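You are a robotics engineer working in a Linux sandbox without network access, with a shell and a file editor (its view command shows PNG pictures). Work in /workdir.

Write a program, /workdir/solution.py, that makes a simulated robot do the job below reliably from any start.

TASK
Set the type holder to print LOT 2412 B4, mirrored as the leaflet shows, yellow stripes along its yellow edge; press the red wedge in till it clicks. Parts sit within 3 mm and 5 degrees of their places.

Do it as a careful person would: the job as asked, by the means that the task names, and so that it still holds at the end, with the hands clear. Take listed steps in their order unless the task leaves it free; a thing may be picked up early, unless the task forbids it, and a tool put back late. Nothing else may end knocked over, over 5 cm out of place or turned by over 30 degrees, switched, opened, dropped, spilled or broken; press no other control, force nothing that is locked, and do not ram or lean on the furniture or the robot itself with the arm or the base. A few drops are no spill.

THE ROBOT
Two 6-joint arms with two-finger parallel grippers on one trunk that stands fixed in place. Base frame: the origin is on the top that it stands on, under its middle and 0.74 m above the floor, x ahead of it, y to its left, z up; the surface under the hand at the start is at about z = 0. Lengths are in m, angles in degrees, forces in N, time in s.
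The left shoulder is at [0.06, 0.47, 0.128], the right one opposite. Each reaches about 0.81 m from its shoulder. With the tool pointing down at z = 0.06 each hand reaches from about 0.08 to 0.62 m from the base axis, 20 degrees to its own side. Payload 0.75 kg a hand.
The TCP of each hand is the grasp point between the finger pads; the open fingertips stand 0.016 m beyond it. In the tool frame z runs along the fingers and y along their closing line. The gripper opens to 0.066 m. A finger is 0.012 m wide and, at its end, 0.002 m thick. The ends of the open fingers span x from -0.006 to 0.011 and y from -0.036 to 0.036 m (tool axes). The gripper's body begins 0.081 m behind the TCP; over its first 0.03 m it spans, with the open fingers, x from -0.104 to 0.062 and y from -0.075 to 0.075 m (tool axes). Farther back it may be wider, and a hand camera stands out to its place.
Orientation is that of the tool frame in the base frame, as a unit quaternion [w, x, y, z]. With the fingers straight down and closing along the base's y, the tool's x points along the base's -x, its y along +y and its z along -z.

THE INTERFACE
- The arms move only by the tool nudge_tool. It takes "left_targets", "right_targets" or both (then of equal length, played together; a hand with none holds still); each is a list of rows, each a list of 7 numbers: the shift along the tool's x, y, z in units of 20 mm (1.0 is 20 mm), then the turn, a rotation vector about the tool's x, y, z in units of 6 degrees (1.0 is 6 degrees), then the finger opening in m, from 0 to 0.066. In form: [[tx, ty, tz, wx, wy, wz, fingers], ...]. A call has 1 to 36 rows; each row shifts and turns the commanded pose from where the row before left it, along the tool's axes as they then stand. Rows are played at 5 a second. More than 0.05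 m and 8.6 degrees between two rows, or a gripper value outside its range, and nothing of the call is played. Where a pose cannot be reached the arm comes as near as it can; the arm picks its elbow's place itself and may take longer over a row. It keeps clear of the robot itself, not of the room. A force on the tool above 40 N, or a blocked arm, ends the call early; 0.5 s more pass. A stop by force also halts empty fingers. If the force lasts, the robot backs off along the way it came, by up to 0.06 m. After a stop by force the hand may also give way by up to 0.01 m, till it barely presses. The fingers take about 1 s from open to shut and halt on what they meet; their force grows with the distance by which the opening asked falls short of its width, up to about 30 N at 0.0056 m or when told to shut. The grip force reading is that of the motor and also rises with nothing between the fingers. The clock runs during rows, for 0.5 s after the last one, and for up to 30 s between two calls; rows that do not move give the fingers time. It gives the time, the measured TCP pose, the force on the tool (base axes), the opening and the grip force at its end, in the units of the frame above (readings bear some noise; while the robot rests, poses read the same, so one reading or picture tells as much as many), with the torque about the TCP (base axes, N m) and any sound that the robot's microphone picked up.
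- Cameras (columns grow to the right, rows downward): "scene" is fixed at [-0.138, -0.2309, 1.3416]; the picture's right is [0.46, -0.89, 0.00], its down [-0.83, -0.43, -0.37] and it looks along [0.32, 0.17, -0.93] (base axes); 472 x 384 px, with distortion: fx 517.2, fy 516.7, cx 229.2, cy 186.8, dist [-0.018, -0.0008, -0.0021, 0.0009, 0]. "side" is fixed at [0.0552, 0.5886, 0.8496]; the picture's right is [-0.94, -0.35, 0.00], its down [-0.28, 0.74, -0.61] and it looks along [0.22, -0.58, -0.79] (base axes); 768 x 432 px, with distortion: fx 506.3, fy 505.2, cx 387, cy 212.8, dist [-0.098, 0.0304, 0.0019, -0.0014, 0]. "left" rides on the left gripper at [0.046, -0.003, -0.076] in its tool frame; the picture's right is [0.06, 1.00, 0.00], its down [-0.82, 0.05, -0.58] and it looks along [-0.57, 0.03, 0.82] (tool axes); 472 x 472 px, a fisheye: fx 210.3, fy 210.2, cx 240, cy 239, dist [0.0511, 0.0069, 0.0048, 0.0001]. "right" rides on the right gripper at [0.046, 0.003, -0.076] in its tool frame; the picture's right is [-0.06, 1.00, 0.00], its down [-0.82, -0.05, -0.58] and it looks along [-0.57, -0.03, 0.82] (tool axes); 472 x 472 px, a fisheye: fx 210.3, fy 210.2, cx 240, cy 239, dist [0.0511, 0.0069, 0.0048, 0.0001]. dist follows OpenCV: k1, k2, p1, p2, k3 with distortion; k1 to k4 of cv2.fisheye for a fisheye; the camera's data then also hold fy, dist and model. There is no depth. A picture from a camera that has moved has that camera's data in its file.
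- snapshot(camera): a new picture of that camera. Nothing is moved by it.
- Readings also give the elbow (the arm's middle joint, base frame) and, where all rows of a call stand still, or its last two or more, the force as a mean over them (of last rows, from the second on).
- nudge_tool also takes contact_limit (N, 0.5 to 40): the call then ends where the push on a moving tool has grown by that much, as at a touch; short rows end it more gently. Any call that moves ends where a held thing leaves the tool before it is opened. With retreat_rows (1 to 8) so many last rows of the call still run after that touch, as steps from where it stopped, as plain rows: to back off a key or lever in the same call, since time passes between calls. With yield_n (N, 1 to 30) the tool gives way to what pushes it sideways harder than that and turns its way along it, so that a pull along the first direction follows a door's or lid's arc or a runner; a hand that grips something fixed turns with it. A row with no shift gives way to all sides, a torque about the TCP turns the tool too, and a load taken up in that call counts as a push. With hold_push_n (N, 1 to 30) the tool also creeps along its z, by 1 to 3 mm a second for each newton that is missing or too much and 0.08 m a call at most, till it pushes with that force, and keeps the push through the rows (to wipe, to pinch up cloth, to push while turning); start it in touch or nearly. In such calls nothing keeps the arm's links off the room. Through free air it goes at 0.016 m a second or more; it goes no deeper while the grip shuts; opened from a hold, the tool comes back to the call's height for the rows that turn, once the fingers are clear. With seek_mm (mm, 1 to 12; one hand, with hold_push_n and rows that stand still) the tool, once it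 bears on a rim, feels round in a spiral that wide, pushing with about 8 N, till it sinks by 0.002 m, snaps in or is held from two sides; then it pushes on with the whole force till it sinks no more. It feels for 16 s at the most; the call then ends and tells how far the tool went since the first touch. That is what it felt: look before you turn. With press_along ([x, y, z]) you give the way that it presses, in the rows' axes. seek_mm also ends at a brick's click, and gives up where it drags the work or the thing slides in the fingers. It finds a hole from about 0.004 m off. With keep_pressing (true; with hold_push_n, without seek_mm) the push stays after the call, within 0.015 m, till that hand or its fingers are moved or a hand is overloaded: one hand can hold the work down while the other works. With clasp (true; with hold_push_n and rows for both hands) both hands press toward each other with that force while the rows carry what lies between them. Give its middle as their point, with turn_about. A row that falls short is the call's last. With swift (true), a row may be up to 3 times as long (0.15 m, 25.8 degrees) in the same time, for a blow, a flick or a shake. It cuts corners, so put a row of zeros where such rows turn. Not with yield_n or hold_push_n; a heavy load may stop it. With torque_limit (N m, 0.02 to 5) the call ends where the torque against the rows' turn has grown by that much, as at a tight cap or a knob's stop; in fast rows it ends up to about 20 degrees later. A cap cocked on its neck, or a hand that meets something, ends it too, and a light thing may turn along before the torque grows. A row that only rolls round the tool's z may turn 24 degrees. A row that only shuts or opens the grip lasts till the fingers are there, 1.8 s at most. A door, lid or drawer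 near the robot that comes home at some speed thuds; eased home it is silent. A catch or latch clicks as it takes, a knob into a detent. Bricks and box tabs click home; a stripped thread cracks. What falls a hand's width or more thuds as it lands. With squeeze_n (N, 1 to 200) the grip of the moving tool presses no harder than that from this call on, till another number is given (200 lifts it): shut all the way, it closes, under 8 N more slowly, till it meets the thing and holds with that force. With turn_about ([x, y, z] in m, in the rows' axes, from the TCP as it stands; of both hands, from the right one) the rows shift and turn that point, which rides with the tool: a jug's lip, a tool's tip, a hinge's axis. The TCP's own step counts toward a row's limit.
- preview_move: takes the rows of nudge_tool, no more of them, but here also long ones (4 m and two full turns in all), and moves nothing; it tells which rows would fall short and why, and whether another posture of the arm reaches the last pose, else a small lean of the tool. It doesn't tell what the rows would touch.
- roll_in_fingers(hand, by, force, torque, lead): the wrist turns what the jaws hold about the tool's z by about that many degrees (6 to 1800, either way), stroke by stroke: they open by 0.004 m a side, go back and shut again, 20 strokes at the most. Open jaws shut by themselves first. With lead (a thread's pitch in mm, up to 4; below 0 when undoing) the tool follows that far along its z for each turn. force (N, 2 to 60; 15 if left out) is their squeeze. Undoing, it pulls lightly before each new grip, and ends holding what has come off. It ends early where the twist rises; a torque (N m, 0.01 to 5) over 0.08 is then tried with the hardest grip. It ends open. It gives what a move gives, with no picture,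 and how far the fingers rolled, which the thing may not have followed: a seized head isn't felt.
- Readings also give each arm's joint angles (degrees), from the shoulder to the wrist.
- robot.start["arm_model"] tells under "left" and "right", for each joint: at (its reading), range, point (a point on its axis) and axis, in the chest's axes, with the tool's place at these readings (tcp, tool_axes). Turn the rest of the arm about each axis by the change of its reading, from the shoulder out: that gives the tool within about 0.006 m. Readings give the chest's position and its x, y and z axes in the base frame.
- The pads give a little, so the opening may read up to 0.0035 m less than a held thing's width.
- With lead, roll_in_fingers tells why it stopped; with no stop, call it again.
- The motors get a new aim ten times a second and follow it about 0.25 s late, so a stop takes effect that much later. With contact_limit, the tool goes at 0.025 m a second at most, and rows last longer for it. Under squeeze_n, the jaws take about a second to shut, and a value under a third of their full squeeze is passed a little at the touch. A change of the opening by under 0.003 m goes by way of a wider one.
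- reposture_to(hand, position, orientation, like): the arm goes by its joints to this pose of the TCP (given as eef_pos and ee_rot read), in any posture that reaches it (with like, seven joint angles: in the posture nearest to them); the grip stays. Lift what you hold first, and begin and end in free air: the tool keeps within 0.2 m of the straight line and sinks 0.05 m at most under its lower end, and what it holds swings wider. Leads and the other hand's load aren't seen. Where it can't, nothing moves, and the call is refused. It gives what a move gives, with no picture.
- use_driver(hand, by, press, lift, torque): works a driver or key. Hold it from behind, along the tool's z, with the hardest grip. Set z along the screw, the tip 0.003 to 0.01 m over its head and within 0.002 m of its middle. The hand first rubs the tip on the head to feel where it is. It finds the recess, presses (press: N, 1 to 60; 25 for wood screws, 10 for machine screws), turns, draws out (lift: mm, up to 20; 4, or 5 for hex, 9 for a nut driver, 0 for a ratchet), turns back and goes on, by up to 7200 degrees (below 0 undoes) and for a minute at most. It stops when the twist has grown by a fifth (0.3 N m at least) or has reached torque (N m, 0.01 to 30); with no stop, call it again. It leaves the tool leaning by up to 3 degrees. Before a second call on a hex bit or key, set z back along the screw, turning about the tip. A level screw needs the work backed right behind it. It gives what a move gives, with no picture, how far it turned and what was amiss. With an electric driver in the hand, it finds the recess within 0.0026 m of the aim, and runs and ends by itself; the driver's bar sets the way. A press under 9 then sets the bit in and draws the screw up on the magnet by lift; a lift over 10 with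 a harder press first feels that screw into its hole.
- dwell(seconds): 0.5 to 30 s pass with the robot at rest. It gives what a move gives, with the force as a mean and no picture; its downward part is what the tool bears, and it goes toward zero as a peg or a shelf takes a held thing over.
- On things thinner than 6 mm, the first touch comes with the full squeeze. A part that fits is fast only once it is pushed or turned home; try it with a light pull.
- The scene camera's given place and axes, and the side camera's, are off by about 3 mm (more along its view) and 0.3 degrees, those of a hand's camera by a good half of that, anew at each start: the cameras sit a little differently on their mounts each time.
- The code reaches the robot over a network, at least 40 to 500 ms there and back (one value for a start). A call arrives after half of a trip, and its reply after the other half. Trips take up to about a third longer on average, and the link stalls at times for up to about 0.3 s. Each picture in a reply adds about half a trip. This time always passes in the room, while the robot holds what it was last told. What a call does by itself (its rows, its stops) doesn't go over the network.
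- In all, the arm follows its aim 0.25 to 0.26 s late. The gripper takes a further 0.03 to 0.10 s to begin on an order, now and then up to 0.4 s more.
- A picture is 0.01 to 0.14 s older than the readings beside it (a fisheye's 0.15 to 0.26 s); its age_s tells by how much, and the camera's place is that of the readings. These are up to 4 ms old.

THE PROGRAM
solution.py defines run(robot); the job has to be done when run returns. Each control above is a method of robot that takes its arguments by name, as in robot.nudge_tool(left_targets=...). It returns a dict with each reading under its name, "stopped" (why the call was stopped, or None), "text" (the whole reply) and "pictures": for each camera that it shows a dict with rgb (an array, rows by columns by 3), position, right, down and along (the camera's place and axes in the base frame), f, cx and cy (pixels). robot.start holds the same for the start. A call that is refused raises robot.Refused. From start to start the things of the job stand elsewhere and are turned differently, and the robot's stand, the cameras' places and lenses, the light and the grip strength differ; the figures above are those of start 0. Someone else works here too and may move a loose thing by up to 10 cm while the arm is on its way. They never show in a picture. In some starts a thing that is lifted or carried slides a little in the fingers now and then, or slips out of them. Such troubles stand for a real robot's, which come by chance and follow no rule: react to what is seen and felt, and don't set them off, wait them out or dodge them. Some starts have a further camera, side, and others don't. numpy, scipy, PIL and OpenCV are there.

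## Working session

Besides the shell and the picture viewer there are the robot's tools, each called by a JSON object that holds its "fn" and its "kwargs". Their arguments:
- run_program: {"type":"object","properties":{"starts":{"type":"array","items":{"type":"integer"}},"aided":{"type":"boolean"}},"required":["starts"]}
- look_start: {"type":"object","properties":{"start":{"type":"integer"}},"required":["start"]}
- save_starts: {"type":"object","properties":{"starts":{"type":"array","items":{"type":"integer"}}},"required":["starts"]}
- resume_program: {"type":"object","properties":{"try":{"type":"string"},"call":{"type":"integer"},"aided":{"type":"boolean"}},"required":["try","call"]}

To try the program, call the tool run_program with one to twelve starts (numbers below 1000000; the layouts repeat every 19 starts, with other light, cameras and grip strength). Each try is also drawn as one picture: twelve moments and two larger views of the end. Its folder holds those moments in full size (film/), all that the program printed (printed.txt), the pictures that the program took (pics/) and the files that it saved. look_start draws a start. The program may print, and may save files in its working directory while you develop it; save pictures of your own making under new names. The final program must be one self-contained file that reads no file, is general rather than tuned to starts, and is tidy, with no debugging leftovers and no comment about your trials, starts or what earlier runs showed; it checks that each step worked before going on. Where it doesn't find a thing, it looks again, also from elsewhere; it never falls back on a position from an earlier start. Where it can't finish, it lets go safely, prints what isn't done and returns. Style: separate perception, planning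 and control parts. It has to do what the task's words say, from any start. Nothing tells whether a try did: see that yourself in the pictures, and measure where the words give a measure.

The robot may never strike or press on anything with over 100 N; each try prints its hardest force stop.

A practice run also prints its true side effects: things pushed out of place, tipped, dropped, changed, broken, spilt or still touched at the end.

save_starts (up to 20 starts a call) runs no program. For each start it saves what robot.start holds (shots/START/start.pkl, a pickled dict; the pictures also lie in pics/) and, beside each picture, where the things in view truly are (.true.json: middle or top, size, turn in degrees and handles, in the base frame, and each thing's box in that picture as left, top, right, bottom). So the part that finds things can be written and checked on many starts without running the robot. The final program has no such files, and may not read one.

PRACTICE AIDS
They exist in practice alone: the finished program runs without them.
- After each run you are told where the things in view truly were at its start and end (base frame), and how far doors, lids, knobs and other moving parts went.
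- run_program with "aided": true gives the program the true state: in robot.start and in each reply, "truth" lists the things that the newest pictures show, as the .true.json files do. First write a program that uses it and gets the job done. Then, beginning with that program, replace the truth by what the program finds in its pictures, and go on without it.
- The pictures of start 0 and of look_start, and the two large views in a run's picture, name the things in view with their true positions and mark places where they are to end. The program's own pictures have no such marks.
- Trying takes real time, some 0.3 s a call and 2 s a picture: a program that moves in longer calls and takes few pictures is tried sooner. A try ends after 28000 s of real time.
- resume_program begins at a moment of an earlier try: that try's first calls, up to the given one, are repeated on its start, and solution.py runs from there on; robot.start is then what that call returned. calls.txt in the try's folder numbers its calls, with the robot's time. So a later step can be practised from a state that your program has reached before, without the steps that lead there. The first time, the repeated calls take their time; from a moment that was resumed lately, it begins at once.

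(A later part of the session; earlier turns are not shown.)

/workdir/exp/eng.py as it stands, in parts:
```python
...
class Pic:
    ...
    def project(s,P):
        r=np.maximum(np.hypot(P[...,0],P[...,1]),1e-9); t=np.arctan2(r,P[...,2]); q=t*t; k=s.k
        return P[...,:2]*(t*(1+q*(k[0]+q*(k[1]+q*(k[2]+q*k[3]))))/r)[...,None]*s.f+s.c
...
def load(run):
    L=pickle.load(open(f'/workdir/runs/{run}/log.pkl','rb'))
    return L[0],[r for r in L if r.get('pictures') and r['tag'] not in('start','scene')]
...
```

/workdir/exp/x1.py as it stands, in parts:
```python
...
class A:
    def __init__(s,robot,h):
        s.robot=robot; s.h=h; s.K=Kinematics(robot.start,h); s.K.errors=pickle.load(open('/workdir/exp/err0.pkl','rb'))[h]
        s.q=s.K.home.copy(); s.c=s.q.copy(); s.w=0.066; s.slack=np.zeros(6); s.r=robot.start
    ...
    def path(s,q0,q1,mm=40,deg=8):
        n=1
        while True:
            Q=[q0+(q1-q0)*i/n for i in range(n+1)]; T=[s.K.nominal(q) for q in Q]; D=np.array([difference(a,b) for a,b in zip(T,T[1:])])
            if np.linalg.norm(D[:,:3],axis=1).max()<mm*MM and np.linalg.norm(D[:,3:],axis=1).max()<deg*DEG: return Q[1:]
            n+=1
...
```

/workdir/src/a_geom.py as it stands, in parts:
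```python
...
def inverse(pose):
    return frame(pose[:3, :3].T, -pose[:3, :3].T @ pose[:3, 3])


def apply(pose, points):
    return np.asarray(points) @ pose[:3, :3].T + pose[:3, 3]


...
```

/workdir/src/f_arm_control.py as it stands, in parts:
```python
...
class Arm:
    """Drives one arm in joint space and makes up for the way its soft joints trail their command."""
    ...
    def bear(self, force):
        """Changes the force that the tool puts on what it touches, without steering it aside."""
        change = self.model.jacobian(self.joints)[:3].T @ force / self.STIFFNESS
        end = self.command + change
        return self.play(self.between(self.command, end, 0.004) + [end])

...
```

{"fn": "resume_program", "kwargs": {"try": "006_start0", "call": 112, "aided": true}}

```text
start 0: the program ran to its end; ended at 225 s after 52 calls; force stops 0; side effects: type wedge is still touched; picture: runs/008_start0/film.png
truly, at the start (base frame, m): type holder middle [0.285, -0.04, 0.011], turned -90.0 degrees; letter l type middle [0.034, -0.108, 0.011], turned 39.0 degrees; letter o type middle [0.032, 0.159, 0.011], turned 46.0 degrees; letter t type middle [0.493, 0.275, 0.011], turned -134.0 degrees; brass space middle [0.107, 0.139, 0.009], turned 82.0 degrees; figure two type middle [0.335, -0.19, 0.011], turned -111.0 degrees; figure four type middle [0.182, -0.097, 0.011], turned 58.0 degrees; figure one type middle [0.426, 0.372, 0.011], turned -110.0 degrees; figure two type middle [0.162, 0.0, 0.011], turned 155.0 degrees; brass space middle [0.445, 0.22, 0.009], turned 109.0 degrees; letter b type middle [0.143, 0.08, 0.011], turned -50.0 degrees; figure four type middle [0.378, 0.021, 0.011], turned 142.0 degrees; lock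 wedge middle [0.3, -0.325, 0.018], turned -104.0 degrees; figure seven type middle [0.293, 0.195, 0.016], turned -90.0 degrees; type case middle [0.262, 0.215, 0.005], turned -90.0 degrees; figure eight type middle [0.231, 0.155, 0.016], turned -90.0 degrees
truly, at the end (base frame, m): type holder middle [0.285, -0.04, 0.011], turned -90.0 degrees; letter l type middle [0.034, -0.108, 0.011], turned 39.0 degrees; letter o type middle [0.032, 0.159, 0.011], turned 46.0 degrees; letter t type middle [0.493, 0.275, 0.011], turned -134.0 degrees; brass space middle [0.107, 0.139, 0.009], turned 82.0 degrees; figure two type middle [0.335, -0.19, 0.011], turned -111.0 degrees; figure four type middle [0.182, -0.097, 0.011], turned 58.0 degrees; figure one type middle [0.426, 0.372, 0.011], turned -110.0 degrees; figure two type middle [0.247, -0.123, 0.025], turned -89.0 degrees; brass space middle [0.445, 0.22, 0.009], turned 109.0 degrees; letter b type middle [0.143, 0.08, 0.011], turned -50.0 degrees; figure four type middle [0.378, 0.021, 0.011], turned 142.0 degrees; lock wedge middle [0.247, 0.043, 0.027], turned -90.0 degrees; figure eight type middle [0.231, 0.155, 0.016], turned -90.0 degrees; figure seven type middle [0.293, 0.195, 0.016], turned -90.0 degrees; type case middle [0.262, 0.215, 0.005], turned -90.0 degrees
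.14 0.76 0.55 0.17 0.33 0.25]
TEXT ['heard: snap'] ['stopped', 'text', 't', 'heard', 'truth', 'pictures']
in-9 203.1 e [ 0.37  1.33 -6.94] F [-0.2  2.6  2.6] c-q-b [-0.21  0.57  1.09  0.32 -0.62  0.18] lag [0.14 0.76 0.55 0.17 0.33 0.25]
    in type holder [0.285, -0.04, 0.011] -90.0 0 [0.0, 0.022]
    in lock wedge [0.247, 0.043, 0.027] -90.0 0 [0.014, 0.039]
press10 205.3 e [ 0.47  1.64 -7.54] F [ 0.   0.5 10.2] c-q-b [-0.14  1.23  1.36  0.41 -0.5   0.23] lag [0.14 0.76 0.55 0.17 0.33 0.25]
press14 206.8 e [ 0.36  1.64 -7.56] F [ 0.2  0.9 11.2] c-q-b [-0.11  1.72  1.31  0.36 -0.24  0.26] lag [0.14 0.76 0.55 0.17 0.33 0.25]
press18 208.5 e [ 0.36  1.64 -7.65] F [ 2.1  2.9 19.9] c-q-b [-0.08  2.27  1.81  0.31 -0.41  0.45] lag [0.14 0.76 0.55 0.17 0.33 0.25]
    press type holder [0.285, -0.04, 0.011] -90.0 0 [0.0, 0.022]
    press lock wedge [0.247, 0.043, 0.027] -90.0 0 [0.014, 0.039]
press22 210.3 e [ 0.46  1.64 -7.66] F [ 0.8  2.5 23.6] c-q-b [-0.16  2.43  1.86  0.26 -0.57  0.46] lag [0.14 0.76 0.55 0.17 0.33 0.25]
press26 211.6 e [ 0.45  1.54 -7.67] F [ 0.  -0.8 20.1] c-q-b [-0.13  2.79  1.64  0.21 -0.39  0.42] lag [0.14 0.76 0.55 0.17 0.33 0.25]
    press type holder [0.285, -0.04, 0.011] -90.0 0 [0.0, 0.022]
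    press lock wedge [0.247, 0.043, 0.027] -90.0 0 [0.014, 0.039]
press30 214.0 e [ 0.35  1.64 -7.78] F [ 1.7  7.1 31.6] c-q-b [-0.18  3.8   2.07  0.25 -0.14  0.21] lag [0.14 0.76 0.55 0.17 0.33 0.25]
press34 215.3 e [ 0.35  1.65 -7.88] F [-0.5 -0.1 30.1] c-q-b [-0.12  3.96  2.02  0.28 -0.45  0.29] lag [0.14 0.76 0.55 0.17 0.33 0.25]
    press type holder [0.285, -0.04, 0.011] -90.0 0 [0.0, 0.022]
    press lock wedge [0.247, 0.043, 0.027] -90.0 0 [0.014, 0.039]
ease15 217.9 e [ 0.45  1.64 -7.77] F [-2.7 -5.8 16.5] c-q-b [-0.05  2.45  1.37  0.25 -0.7   0.5 ] lag [0.14 0.76 0.55 0.17 0.33 0.25]
ease0 220.0 e [ 0.46  1.64 -7.66] F [-1.9 -6.1  5.4] c-q-b [-0.02  0.82  0.86  0.35 -0.75  0.3 ] lag [0.14 0.76 0.55 0.17 0.33 0.25]
ease0 221.5 e [ 0.46  1.64 -7.66] F [ 0.2 -0.8  5.2] c-q-b [-0.04  0.35  0.72  0.34 -0.48  0.3 ] lag [0.14 0.76 0.55 0.17 0.33 0.25]
ease-4 223.2 e [ 0.46  1.64 -7.56] F [-0.3 -1.4 -1.9] c-q-b [-0.08 -0.5   0.24  0.32 -0.5   0.3 ] lag [0.14 0.76 0.55 0.17 0.33 0.25]
ease-6 224.7 e [ 0.46  1.64 -7.56] F [ 0.1 -0.4 -3.3] c-q-b [-0.1  -0.88  0.05  0.32 -0.45  0.3 ] lag [0.14 0.76 0.55 0.17 0.33 0.25]
    eased type holder [0.285, -0.04, 0.011] -90.0 0 [0.0, 0.022]
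    eased lock wedge [0.247, 0.043, 0.027] -90.0 0 [0.014, 0.039]
```

```bash
cd /workdir; cut -c1-230 runs/008_start0/printed.txt
```

```text
down 156.2 e [-1.6  -0.19  1.13] F [ 1.8  1.9 -0.8] c-q-b [ 0.12 -0.9   0.42  0.25  0.22  0.15] lag [0.12 0.9  0.42 0.25 0.22 0.15]
down 157.7 e [-0.13 -1.1  -2.34] F [-0.4  0.3  1.2] c-q-b [-0.13  0.76  0.42 -0.18 -0.21  0.15] lag [0.13 0.76 0.42 0.18 0.21 0.15]
down 159.5 e [-0.14  0.64  0.18] F [0.1 0.4 1.3] c-q-b [-0.1   0.76  0.42  0.14 -0.21 -0.12] lag [0.13 0.76 0.42 0.14 0.21 0.12]
down 161.2 e [ 0.09  0.55 -0.22] F [0.2 0.1 2.7] c-q-b [-0.07  0.76  0.42 -0.17 -0.21  0.16] lag [0.13 0.76 0.42 0.17 0.21 0.16]
    gripped lock wedge [0.217, -0.312, 0.017] -102.0 0 [0.005, 0.03]
lift 165.3 e [-1.03 -0.23  1.04] F [ 0.4 -0.2 -2.9] c-q-b [ 0.13 -0.76 -0.42  0.04  0.21 -0.05] lag [0.13 0.76 0.42 0.17 0.21 0.16]
over 168.8 e [ 3.25 -1.52 -8.31] F [-1.6 -5.4 -0.4] c-q-b [ 0.13  0.76 -0.42  0.17  0.21  0.16] lag [0.13 0.76 0.42 0.17 0.21 0.16]
    over type holder [0.285, -0.04, 0.011] -90.0 0 [0.0, 0.022]
    over lock wedge [0.251, 0.039, 0.066] -90.0 1 [0.053, 0.078]
glide 171.3 e [0.11 0.43 1.3 ] F [-0.5  1.7  1.4] c-q-b [-0.14  0.76  0.55  0.17 -0.33 -0.25] lag [0.14 0.76 0.55 0.17 0.33 0.25]
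glide 172.9 e [-0.12 -0.03  0.69] F [-0.8  1.2  1. ] c-q-b [-0.14  0.76  0.55  0.17 -0.33 -0.25] lag [0.14 0.76 0.55 0.17 0.33 0.25]
glide 174.4 e [-0.18 -0.4   0.03] F [0.7 1.2 1.1] c-q-b [-0.14  0.76  0.55  0.17 -0.33  0.17] lag [0.14 0.76 0.55 0.17 0.33 0.25]
    rim type holder [0.285, -0.04, 0.011] -90.0 0 [0.0, 0.022]
    rim lock wedge [0.251, 0.04, 0.038] -90.0 1 [0.025, 0.05]
touch2 176.7 e [3.16 0.39 2.62] F [-2.  -4.8 -0.7] c-q-b [ 0.09  0.38  0.26 -0.03 -0.45  0.26] lag [0.14 0.76 0.55 0.17 0.33 0.25]
touch0 178.1 e [3.16 0.7  0.7 ] F [1.3 5.1 0.9] c-q-b [ 0.05 -1.02  1.17  0.41 -0.82  0.19] lag [0.14 0.76 0.55 0.17 0.33 0.25]
touch-1 179.6 e [3.26 0.8  0.4 ] F [0.9 4.5 5. ] c-q-b [-0.23 -1.02  1.3   0.41 -0.95  0.2 ] lag [0.14 0.76 0.55 0.17 0.33 0.25]
touch-2 180.9 e [3.35 0.91 0.38] F [1.5 4.7 2.6] c-q-b [-0.21 -0.87  1.21  0.35 -0.87  0.24] lag [0.14 0.76 0.55 0.17 0.33 0.25]
touch-3 182.2 e [3.46 0.91 0.36] F [2.3 4.8 5.3] c-q-b [-0.24 -0.65  1.    0.46 -0.67  0.19] lag [0.14 0.76 0.55 0.17 0.33 0.25]
touch-3 183.6 e [3.63 1.01 0.15] F [-0.2  0.4  9.1] c-q-b [-0.12  0.81  1.06  0.19 -0.68  0.36] lag [0.14 0.76 0.55 0.17 0.33 0.25]
touch-4 184.9 e [3.93 1.21 0.14] F [ 1.1  1.5 10.9] c-q-b [-0.12  0.88  1.13  0.24 -0.71  0.36] lag [0.14 0.76 0.55 0.17 0.33 0.25]
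touch-2 186.2 e [3.93 1.21 0.14] F [-0.3 -0.2  7.7] c-q-b [-0.12  0.88  0.93  0.24 -0.4   0.35] lag [0.14 0.76 0.55 0.17 0.33 0.25]
touch0 187.9 e [ 2.36 -2.5   0.66] F [ 0.  -0.9 -0.3] c-q-b [-0.13 -0.79  0.73  0.21 -0.63  0.35] lag [0.14 0.76 0.55 0.17 0.33 0.25]
touch-2 189.3 e [3.54 0.21 0.27] F [-0.6  0.2  9.4] c-q-b [-0.12  0.83  0.86  0.25 -0.64  0.35] lag [0.14 0.76 0.55 0.17 0.33 0.25]
    touch type holder [0.285, -0.04, 0.011] -90.0 0 [0.0, 0.022]
    touch lock wedge [0.252, 0.041, 0.034] -90.0 0 [0.022, 0.047]
slide1.5 191.6 e [3.74 0.81 0.45] F [-1.4 -3.9  6. ] c-q-b [ 0.27  0.86  1.07  0.35 -0.55  0.27] lag [0.14 0.76 0.55 0.17 0.33 0.25]
slide0 193.3 e [3.05 1.11 0.35] F [1.7 3.3 2.1] c-q-b [ 0.34 -0.92  1.3   0.35 -0.64  0.42] lag [0.14 0.76 0.55 0.17 0.33 0.25]
slide-1.5 194.7 e [-0.61  2.1   0.47] F [0.3 1.  0.4] c-q-b [ 0.11 -1.05  1.56  0.31 -0.88  0.61] lag [0.14 0.76 0.55 0.17 0.33 0.25]
slide-3 196.2 e [-2.49  1.5  -0.61] F [1.5 3.5 0.4] c-q-b [ 0.07 -1.06  1.37  0.37 -0.83  0.72] lag [0.14 0.76 0.55 0.17 0.33 0.25]
slide-4.5 197.7 e [-1.69  0.32 -3.79] F [4.1 5.5 0.3] c-q-b [ 0.26 -1.22  1.04  0.59 -0.44  0.05] lag [0.14 0.76 0.55 0.17 0.33 0.25]
    slid type holder [0.285, -0.04, 0.011] -90.0 0 [0.0, 0.022]
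    slid lock wedge [0.247, 0.041, 0.03] -90.0 0 [0.017, 0.043]
in-5 200.1 e [ 0.19  0.72 -4.02] F [ 0.9  4.7 -0.1] c-q-b [-0.3  -0.74  0.7   0.58 -0.33 -0.22] lag [0.14 0.76 0.55 0.17 0.33 0.25]
in-7 201.6 e [ 0.26  0.83 -6.43] F [-0.1  1.1  2. ] c-q-b [-0.18  0.64  0.88  0.25 -0.47  0.14] lag [0.14 0.76 0.55 0.17 0.33 0.25]
TEXT ['heard: snap'] ['stopped', 'text', 't', 'heard', 'truth', 'pictures']
in-9 203.1 e [ 0.37  1.33 -6.94] F [-0.2  2.6  2.6] c-q-b [-0.21  0.57  1.09  0.32 -0.62  0.18] lag [0.14 0.76 0.55 0.17 0.33 0.25]
    in type holder [0.285, -0.04, 0.011] -90.0 0 [0.0, 0.022]
    in lock wedge [0.247, 0.043, 0.027] -90.0 0 [0.014, 0.039]
press10 205.3 e [ 0.47  1.64 -7.54] F [ 0.   0.5 10.2] c-q-b [-0.14  1.23  1.36  0.41 -0.5   0.23] lag [0.14 0.76 0.55 0.17 0.33 0.25]
press14 206.8 e [ 0.36  1.64 -7.56] F [ 0.2  0.9 11.2] c-q-b [-0.11  1.72  1.31  0.36 -0.24  0.26] lag [0.14 0.76 0.55 0.17 0.33 0.25]
press18 208.5 e [ 0.36  1.64 -7.65] F [ 2.1  2.9 19.9] c-q-b [-0.08  2.27  1.81  0.31 -0.41  0.45] lag [0.14 0.76 0.55 0.17 0.33 0.25]
    press type holder [0.285, -0.04, 0.011] -90.0 0 [0.0, 0.022]
    press lock wedge [0.247, 0.043, 0.027] -90.0 0 [0.014, 0.039]
press22 210.3 e [ 0.46  1.64 -7.66] F [ 0.8  2.5 23.6] c-q-b [-0.16  2.43  1.86  0.26 -0.57  0.46] lag [0.14 0.76 0.55 0.17 0.33 0.25]
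press26 211.6 e [ 0.45  1.54 -7.67] F [ 0.  -0.8 20.1] c-q-b [-0.13  2.79  1.64  0.21 -0.39  0.42] lag [0.14 0.76 0.55 0.17 0.33 0.25]
    press type holder [0.285, -0.04, 0.011] -90.0 0 [0.0, 0.022]
    press lock wedge [0.247, 0.043, 0.027] -90.0 0 [0.014, 0.039]
press30 214.0 e [ 0.35  1.64 -7.78] F [ 1.7  7.1 31.6] c-q-b [-0.18  3.8   2.07  0.25 -0.14  0.21] lag [0.14 0.76 0.55 0.17 0.33 0.25]
press34 215.3 e [ 0.35  1.65 -7.88] F [-0.5 -0.1 30.1] c-q-b [-0.12  3.96  2.02  0.28 -0.45  0.29] lag [0.14 0.76 0.55 0.17 0.33 0.25]
    press type holder [0.285, -0.04, 0.011] -90.0 0 [0.0, 0.022]
    press lock wedge [0.247, 0.043, 0.027] -90.0 0 [0.014, 0.039]
ease15 217.9 e [ 0.45  1.64 -7.77] F [-2.7 -5.8 16.5] c-q-b [-0.05  2.45  1.37  0.25 -0.7   0.5 ] lag [0.14 0.76 0.55 0.17 0.33 0.25]
ease0 220.0 e [ 0.46  1.64 -7.66] F [-1.9 -6.1  5.4] c-q-b [-0.02  0.82  0.86  0.35 -0.75  0.3 ] lag [0.14 0.76 0.55 0.17 0.33 0.25]
ease0 221.5 e [ 0.46  1.64 -7.66] F [ 0.2 -0.8  5.2] c-q-b [-0.04  0.35  0.72  0.34 -0.48  0.3 ] lag [0.14 0.76 0.55 0.17 0.33 0.25]
ease-4 223.2 e [ 0.46  1.64 -7.56] F [-0.3 -1.4 -1.9] c-q-b [-0.08 -0.5   0.24  0.32 -0.5   0.3 ] lag [0.14 0.76 0.55 0.17 0.33 0.25]
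ease-6 224.7 e [ 0.46  1.64 -7.56] F [ 0.1 -0.4 -3.3] c-q-b [-0.1  -0.88  0.05  0.32 -0.45  0.3 ] lag [0.14 0.76 0.55 0.17 0.33 0.25]
    eased type holder [0.285, -0.04, 0.011] -90.0 0 [0.0, 0.022]
    eased lock wedge [0.247, 0.043, 0.027] -90.0 0 [0.014, 0.039]
```

```bash
cd /workdir
cat > exp/crops.py <<'E'
import sys; sys.path.insert(0,'/workdir/exp')
from eng import *
import json,glob
tiles=[]
for i in range(19):
    s=pickle.load(open(f'shots/{i}/start.pkl','rb'))
    for h in('left','right'):
        p=Pic(s['pictures'][h]); d=json.load(open(glob.glob(f'shots/{i}/pics/*{h}.true.json')[0])); d=d if isinstance(d,list) else d['things']
        for t in d:
            if 'brass' in t['name'] or (t['tilt']>30) or ('wedge' in t['name'] and i%2):
                P=apply(inverse(p.given),t['centre']); uv=p.project(P)
                if np.linalg.norm(P)<0.4 and uv[1]<230 and np.hypot(*(uv-p.c))<225:
                    im=cv2.resize(cv2.getRectSubPix(p.p['rgb'],(56,56),tuple(map(float,uv)))[...,::-1],None,fx=3.5,fy=3.5,interpolation=cv2.INTER_CUBIC).copy(); cv2.putText(im,f"{i}{h[0]} {t['name'][:8]}",(2,12),0,.45,(255,0,0)); tiles.append(im)
while len(tiles)%9: tiles.append(tiles[0]*0)
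cv2.imwrite('v/a.png',np.vstack([np.hstack(tiles[i:i+9]) for i in range(0,len(tiles),9)]))
E
python3 exp/crops.py; python3 -c "
import json;d=json.load(open('/workdir/shots/0/pics/000_side.true.json'));print(d.keys() if isinstance(d,dict) else 0)"; grep -l leaflet shots/*/pics/*.true.json; grep -h -A22 '"leaflet"' shots/*/pics/*scene.true.json | tr -d ' \n' | sed 's/"name"/\n/g'
```

```text
dict_keys(['time_s', 'things'])
shots/17/pics/000_left.true.json
shots/17/pics/000_right.true.json
shots/17/pics/000_scene.true.json
shots/17/pics/000_side.true.json
shots/9/pics/000_left.true.json
shots/9/pics/000_right.true.json
shots/9/pics/000_scene.true.json
shots/9/pics/000_side.true.json
{"time_s":0.0,"things":[{
:"typeholder","centre":[0.226,0.002,0.011],"size":[0.206,0.127,0.022],"yaw":-87.0,"tilt":0,"foot_top_z":[0.0,0.022],"box":[196,114,285,168]},{
:"letterltype","centre":[0.329,-0.092,0.011],"size":[0.016,0.028,0.022],"yaw":54.0,"tilt":0,"foot_top_z":[0.0,0.022],"box":[276,96,289,110]},{
:"letterotype","centre":[0.26,0.423,0.011],"size":[0.016,0.028,0.022],"yaw":-119.0,"tilt":0,"foot_top_z":[0.0,0.022],"box":[63,105,77,119]},{
:"letterttype","centre":[0.032,0.126,0.011],"size":[0.016,0.028,0.022],"yaw":77.0,"tilt":0,"foot_top_z":[0.0,0.022],"box":[175,208,186,222]},{
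:"brassspace","centre":[0.347,0.169,0.009],"size":[0.01,0.028,0.018],"yaw":-169.0,"tilt":0,"foot_top_z":[0.0,0.018],"box":[171,84,184,91]},{
:"figuretwotype","centre":[0.26,-0.258,0.016],"size":[0.016,0.028,0.022],"yaw":31.0,"tilt":0,"foot_top_z":[0.005,0.027],"box":[342,129,358,141]},{
:"figurefourtype","centre":[0.329,0.048,0.011],"size":[0.016,0.028,0.022],"yaw":-14.0,"tilt":0,"foot_top_z":[0.0,0.022],"box":[219,93,233,105]},{
:"figureonetype","centre":[0.363,0.096,0.011],"size":[0.016,0.028,0.022],"yaw":6.0,"tilt":0,"foot_top_z":[0.0,0.022],"box":[202,79,213,89]},{
:"figuretwotype","centre":[0.092,-0.343,0.011],"size":[0.016,0.028,0.022],"yaw":-176.0,"tilt":0,"foot_top_z":[0.0,0.022],"box":[376,203,391,212]},{
:"brassspace","centre":[0.099,-0.02,0.009],"size":[0.01,0.028,0.018],"yaw":107.0,"tilt":0,"foot_top_z":[0.0,0.018],"box":[243,185,249,199]},{
:"letterbtype","centre":[0.065,0.181,0.011],"size":[0.016,0.028,0.022],"yaw":148.0,"tilt":0,"foot_top_z":[0.0,0.022],"box":[151,192,165,205]},{
:"figurefourtype","centre":[0.425,-0.308,0.011],"size":[0.016,0.028,0.022],"yaw":-140.0,"tilt":0,"foot_top_z":[0.0,0.022],"box":[365,68,379,82]},{
:"lockwedge","centre":[0.347,-0.199,0.013],"size":[0.016,0.028,0.025],"yaw":-45.0,"tilt":0,"foot_top_z":[0.0,0.025],"box":[320,92,334,108]},{
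:"figurethreetype","centre":[0.181,-0.185,0.016],"size":[0.016,0.028,0.022],"yaw":-90.0,"tilt":0,"foot_top_z":[0.005,0.027],"box":[314,157,322,171]},{
:"figureseventype","centre":[0.243,0.245,0.016],"size":[0.016,0.028,0.022],"yaw":-90.0,"tilt":0,"foot_top_z":[0.005,0.027],"box":[136,117,145,131]},{
:"leaflet","centre":[0.5,0.026,0.133],"size":[0.42,0.193,0.265],"yaw":-88.0,"tilt":0,"foot_top_z":[0.0,0.265],"box":[154,-14,327,77]}]}--{"time_s":0.0,"things":[{
:"typeholder","centre":[0.194,-0.021,0.011],"size":[0.206,0.127,0.022],"yaw":-152.0,"tilt":0,"foot_top_z":[0.0,0.022],"box":[209,161,260,234]},{
:"letterltype","centre":[0.391,-0.104,0.011],"size":[0.016,0.028,0.022],"yaw":-104.0,"tilt":0,"foot_top_z":[0.0,0.022],"box":[296,158,306,170]},{
:"letterotype","centre":[0.289,0.218,0.016],"size":[0.016,0.028,0.022],"yaw":-54.0,"tilt":0,"foot_top_z":[0.005,0.027],"box":[189,122,196,134]},{
:"letterttype","centre":[0.236,0.41,0.011],"size":[0.016,0.028,0.022],"yaw":-156.0,"tilt":0,"foot_top_z":[0.0,0.022],"box":[127,102,138,111]},{
:"brassspace","centre":[0.12,0.264,0.009],"size":[0.01,0.028,0.018],"yaw":-81.0,"tilt":0,"foot_top_z":[0.0,0.018],"box":[139,157,148,168]},{
:"figuretwotype","centre":[0.395,0.013,0.011],"size":[0.016,0.028,0.022],"yaw":-134.0,"tilt":0,"foot_top_z":[0.0,0.022],"box":[264,136,275,145]},{
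:"figurefourtype","centre":[0.195,-0.168,0.011],"size":[0.016,0.028,0.022],"yaw":-47.0,"tilt":0,"foot_top_z":[0.0,0.022],"box":[276,223,284,235]},{
:"figureonetype","centre":[0.232,0.307,0.011],"size":[0.016,0.028,0.022],"yaw":172.0,"tilt":0,"foot_top_z":[0.0,0.022],"box":[152,121,163,132]},{
:"figuretwotype","centre":[0.31,-0.48,0.011],"size":[0.016,0.028,0.022],"yaw":143.0,"tilt":0,"foot_top_z":[0.0,0.022],"box":[393,257,403,269]},{
:"brassspace","centre":[0.19,0.232,0.009],"size":[0.01,0.028,0.018],"yaw":-15.0,"tilt":0,"foot_top_z":[0.0,0.018],"box":[164,145,172,156]},{
:"letterbtype","centre":[0.393,0.341,0.011],"size":[0.016,0.028,0.022],"yaw":32.0,"tilt":0,"foot_top_z":[0.0,0.022],"box":[177,79,187,87]},{
:"figurefourtype","centre":[0.117,-0.334,0.011],"size":[0.016,0.028,0.022],"yaw":120.0,"tilt":0,"foot_top_z":[0.0,0.022],"box":[310,281,317,294]},{
:"lockwedge","centre":[0.351,-0.353,0.013],"size":[0.016,0.028,0.025],"yaw":23.0,"tilt":0,"foot_top_z":[0.0,0.025]},{
:"leaflet","centre":[0.553,-0.145,0.133],"size":[0.42,0.193,0.265],"yaw":-86.0,"tilt":0,"foot_top_z":[0.0,0.265],"box":[266,34,450,194]},{
:"figureeighttype","centre":[0.31,0.147,0.016],"size":[0.016,0.028,0.022],"yaw":-90.0,"tilt":0,"foot_top_z":[0.005,0.027],"box":[211,130,221,142]},{
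:"figureseventype","centre":[0.372,0.187,0.016],"size":[0.016,0.028,0.022],"yaw":-90.0,"tilt":0,"foot_top_z":[0.005,0.027],"box":[212,108,222,120]}]}
```

View /workdir/v/a.png

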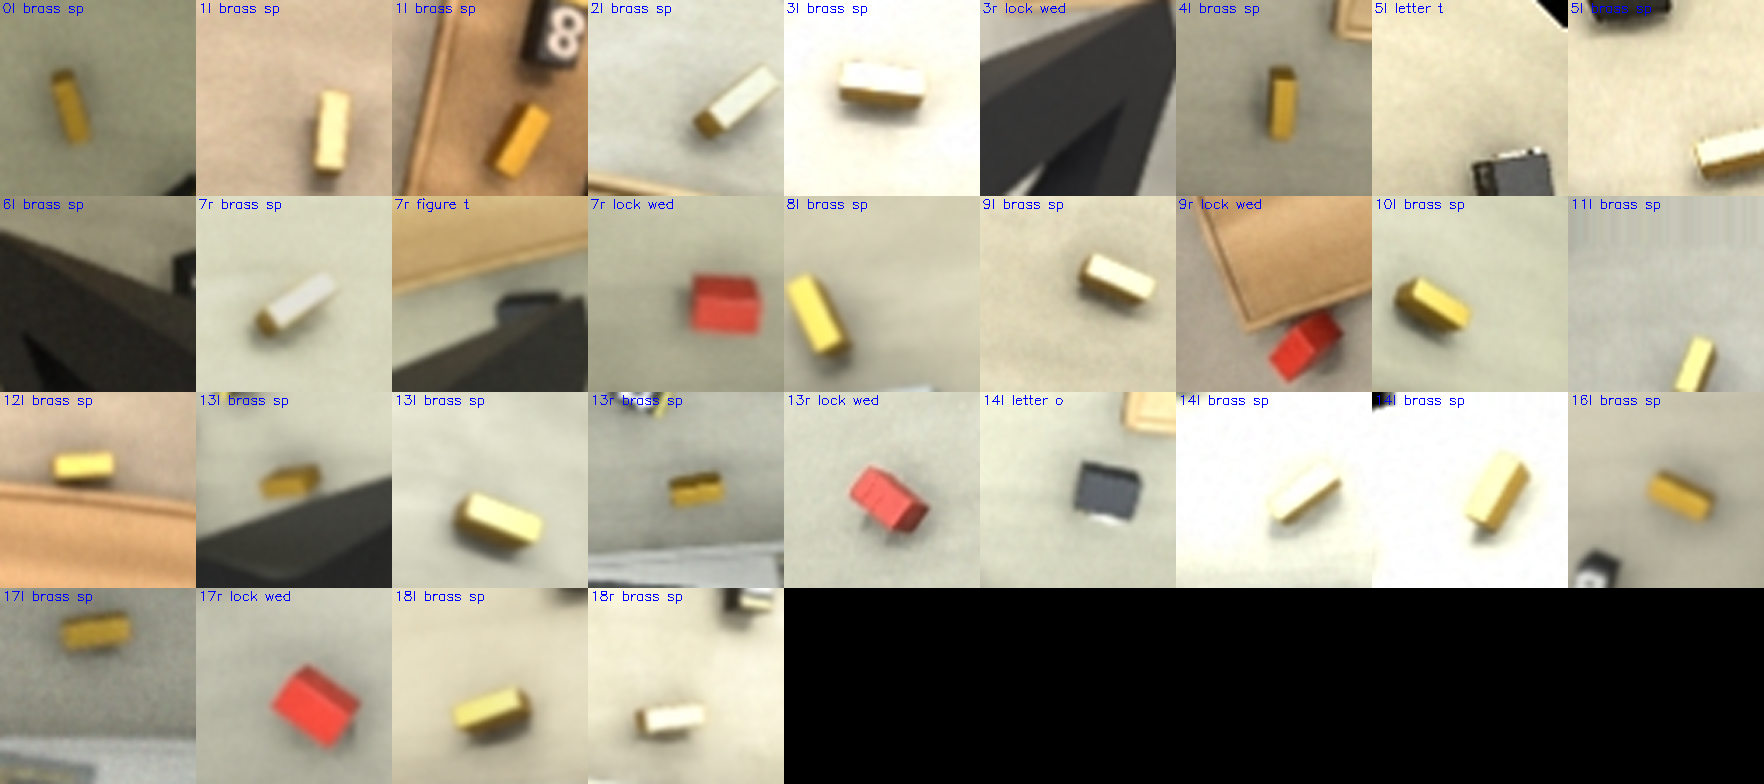

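```bash
cd /workdir; ls -la . src exp runs; cat src/a_geom.py
```

```text
.:
total 52
drwxr-xr-x  9 agent agent 4096 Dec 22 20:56 .
drwxr-xr-x 22 root  root  4096 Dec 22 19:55 ..
drwxr-xr-x  3 agent agent 4096 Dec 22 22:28 exp
-rw-r--r--  1 agent agent  512 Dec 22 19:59 mont.py
drwxr-xr-x  2 agent agent 4096 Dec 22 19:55 pics
drwxr-xr-x  9 agent agent 4096 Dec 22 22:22 runs
drwxr-xr-x 21 agent agent 4096 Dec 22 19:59 shots
-rw-r--r--  1 agent agent 1713 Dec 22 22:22 solution.py
drwxr-xr-x  2 agent agent 4096 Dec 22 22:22 src
drwxr-xr-x  3 agent agent 4096 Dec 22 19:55 start0
-rw-r--r--  1 agent agent  241 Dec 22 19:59 up.py
drwxr-xr-x  2 agent agent 4096 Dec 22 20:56 v

exp:
total 136
drwxr-xr-x 3 agent agent  4096 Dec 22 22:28 .
drwxr-xr-x 9 agent agent  4096 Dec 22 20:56 ..
drwxr-xr-x 2 agent agent  4096 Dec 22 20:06 __pycache__
-rw-r--r-- 1 agent agent   796 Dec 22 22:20 an1.py
-rw-r--r-- 1 agent agent   782 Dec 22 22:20 an2.py
-rw-r--r-- 1 agent agent  2466 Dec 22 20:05 arm.py
-rw-r--r-- 1 agent agent  6690 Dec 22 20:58 ba.py
-rw-r--r-- 1 agent agent  1002 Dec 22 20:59 ba2.py
-rw-r--r-- 1 agent agent 55551 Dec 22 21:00 ba_005_start0.pkl
-rw-r--r-- 1 agent agent  2355 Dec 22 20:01 base.py
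-rw-r--r-- 1 agent agent  2225 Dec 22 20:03 camtruth.py
-rw-r--r-- 1 agent agent   983 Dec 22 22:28 crops.py
-rw-r--r-- 1 agent agent  3899 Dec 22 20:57 eng.py
-rw-r--r-- 1 agent agent   485 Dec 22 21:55 err0.pkl
-rw-r--r-- 1 agent agent  3032 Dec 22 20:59 errmodel.py
-rw-r--r-- 1 agent agent   973 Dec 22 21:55 fit0.py
-rw-r--r-- 1 agent agent  1481 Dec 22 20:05 kin.py
-rw-r--r-- 1 agent agent   418 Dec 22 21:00 rectify.py
-rw-r--r-- 1 agent agent  3162 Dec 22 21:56 x1.py
-rw-r--r-- 1 agent agent  1703 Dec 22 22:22 x2.py

runs:
total 36
drwxr-xr-x 9 agent agent 4096 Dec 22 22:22 .
drwxr-xr-x 9 agent agent 4096 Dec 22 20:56 ..
drwxr-xr-x 3 agent agent 4096 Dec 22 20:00 002_start5
drwxr-xr-x 4 agent agent 4096 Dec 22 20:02 003_start0
drwxr-xr-x 4 agent agent 4096 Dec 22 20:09 004_start0
drwxr-xr-x 4 agent agent 4096 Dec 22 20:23 005_start0
drwxr-xr-x 4 agent agent 4096 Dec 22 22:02 006_start0
drwxr-xr-x 4 agent agent 4096 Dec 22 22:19 007_start0
drwxr-xr-x 4 agent agent 4096 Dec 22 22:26 008_start0

src:
total 28
drwxr-xr-x 2 agent agent 4096 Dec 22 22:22 .
drwxr-xr-x 9 agent agent 4096 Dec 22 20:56 ..
-rw-r--r-- 1 agent agent 2059 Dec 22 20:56 a_geom.py
-rw-r--r-- 1 agent agent 4866 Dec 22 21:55 b_arm.py
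-rw-r--r-- 1 agent agent 4494 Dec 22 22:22 f_arm_control.py
import itertools
from dataclasses import dataclass, field

import cv2
import numpy as np
from scipy.spatial.transform import Rotation

MM = 1e-3
DEG = np.pi / 180
X, Y, Z = np.eye(3)


# ---------------------------------------------------------------- geometry

def turn(vector):
    """Rotation matrix of a rotation vector."""
    return cv2.Rodrigues(np.asarray(vector, float))[0]


def turn_vector(matrix):
    return Rotation.from_matrix(matrix).as_rotvec()


def frame(rotation=None, position=(0, 0, 0)):
    pose = np.eye(4)
    if rotation is not None:
        pose[:3, :3] = rotation
    pose[:3, 3] = position
    return pose


def flat_frame(x, y, z, yaw):
    return frame(turn(Z * yaw), (x, y, z))


def inverse(pose):
    return frame(pose[:3, :3].T, -pose[:3, :3].T @ pose[:3, 3])


def apply(pose, points):
    return np.asarray(points) @ pose[:3, :3].T + pose[:3, 3]


def stepped(pose, step):
    """The pose shifted (first three numbers) and turned (last three) in its own axes."""
    return pose @ frame(turn(step[3:]), step[:3])


def difference(a, b):
    """The step that leads from pose a to pose b."""
    d = inverse(a) @ b
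    return np.r_[d[:3, 3], turn_vector(d[:3, :3])]


def moved(pose, shift):
    """The pose shifted in the outer axes."""
    return frame(pose[:3, :3], pose[:3, 3] + shift)


def skew(v):
    return np.array([[0, -v[2], v[1]], [v[2], 0, -v[0]], [-v[1], v[0], 0]])


def step_map(pose):
    """Matrix that turns a step of a frame into the step of `pose`, which rides on it."""
    back = pose[:3, :3].T
    return np.block([[back, -back @ skew(pose[:3, 3])], [np.zeros((3, 3)), back]])


def wrap(angle):
    return (angle + np.pi) % (2 * np.pi) - np.pi


def heading(vector):
    return np.arctan2(vector[1], vector[0])


def unit(vector):
    return vector / np.maximum(np.linalg.norm(vector, axis=-1, keepdims=True), 1e-12)


def spread(shift, angle):
    """Covariance of a step, from its deviations in mm and degrees."""
    return np.diag(np.r_[np.ones(3) * shift * MM, np.ones(3) * angle * DEG] ** 2)
```

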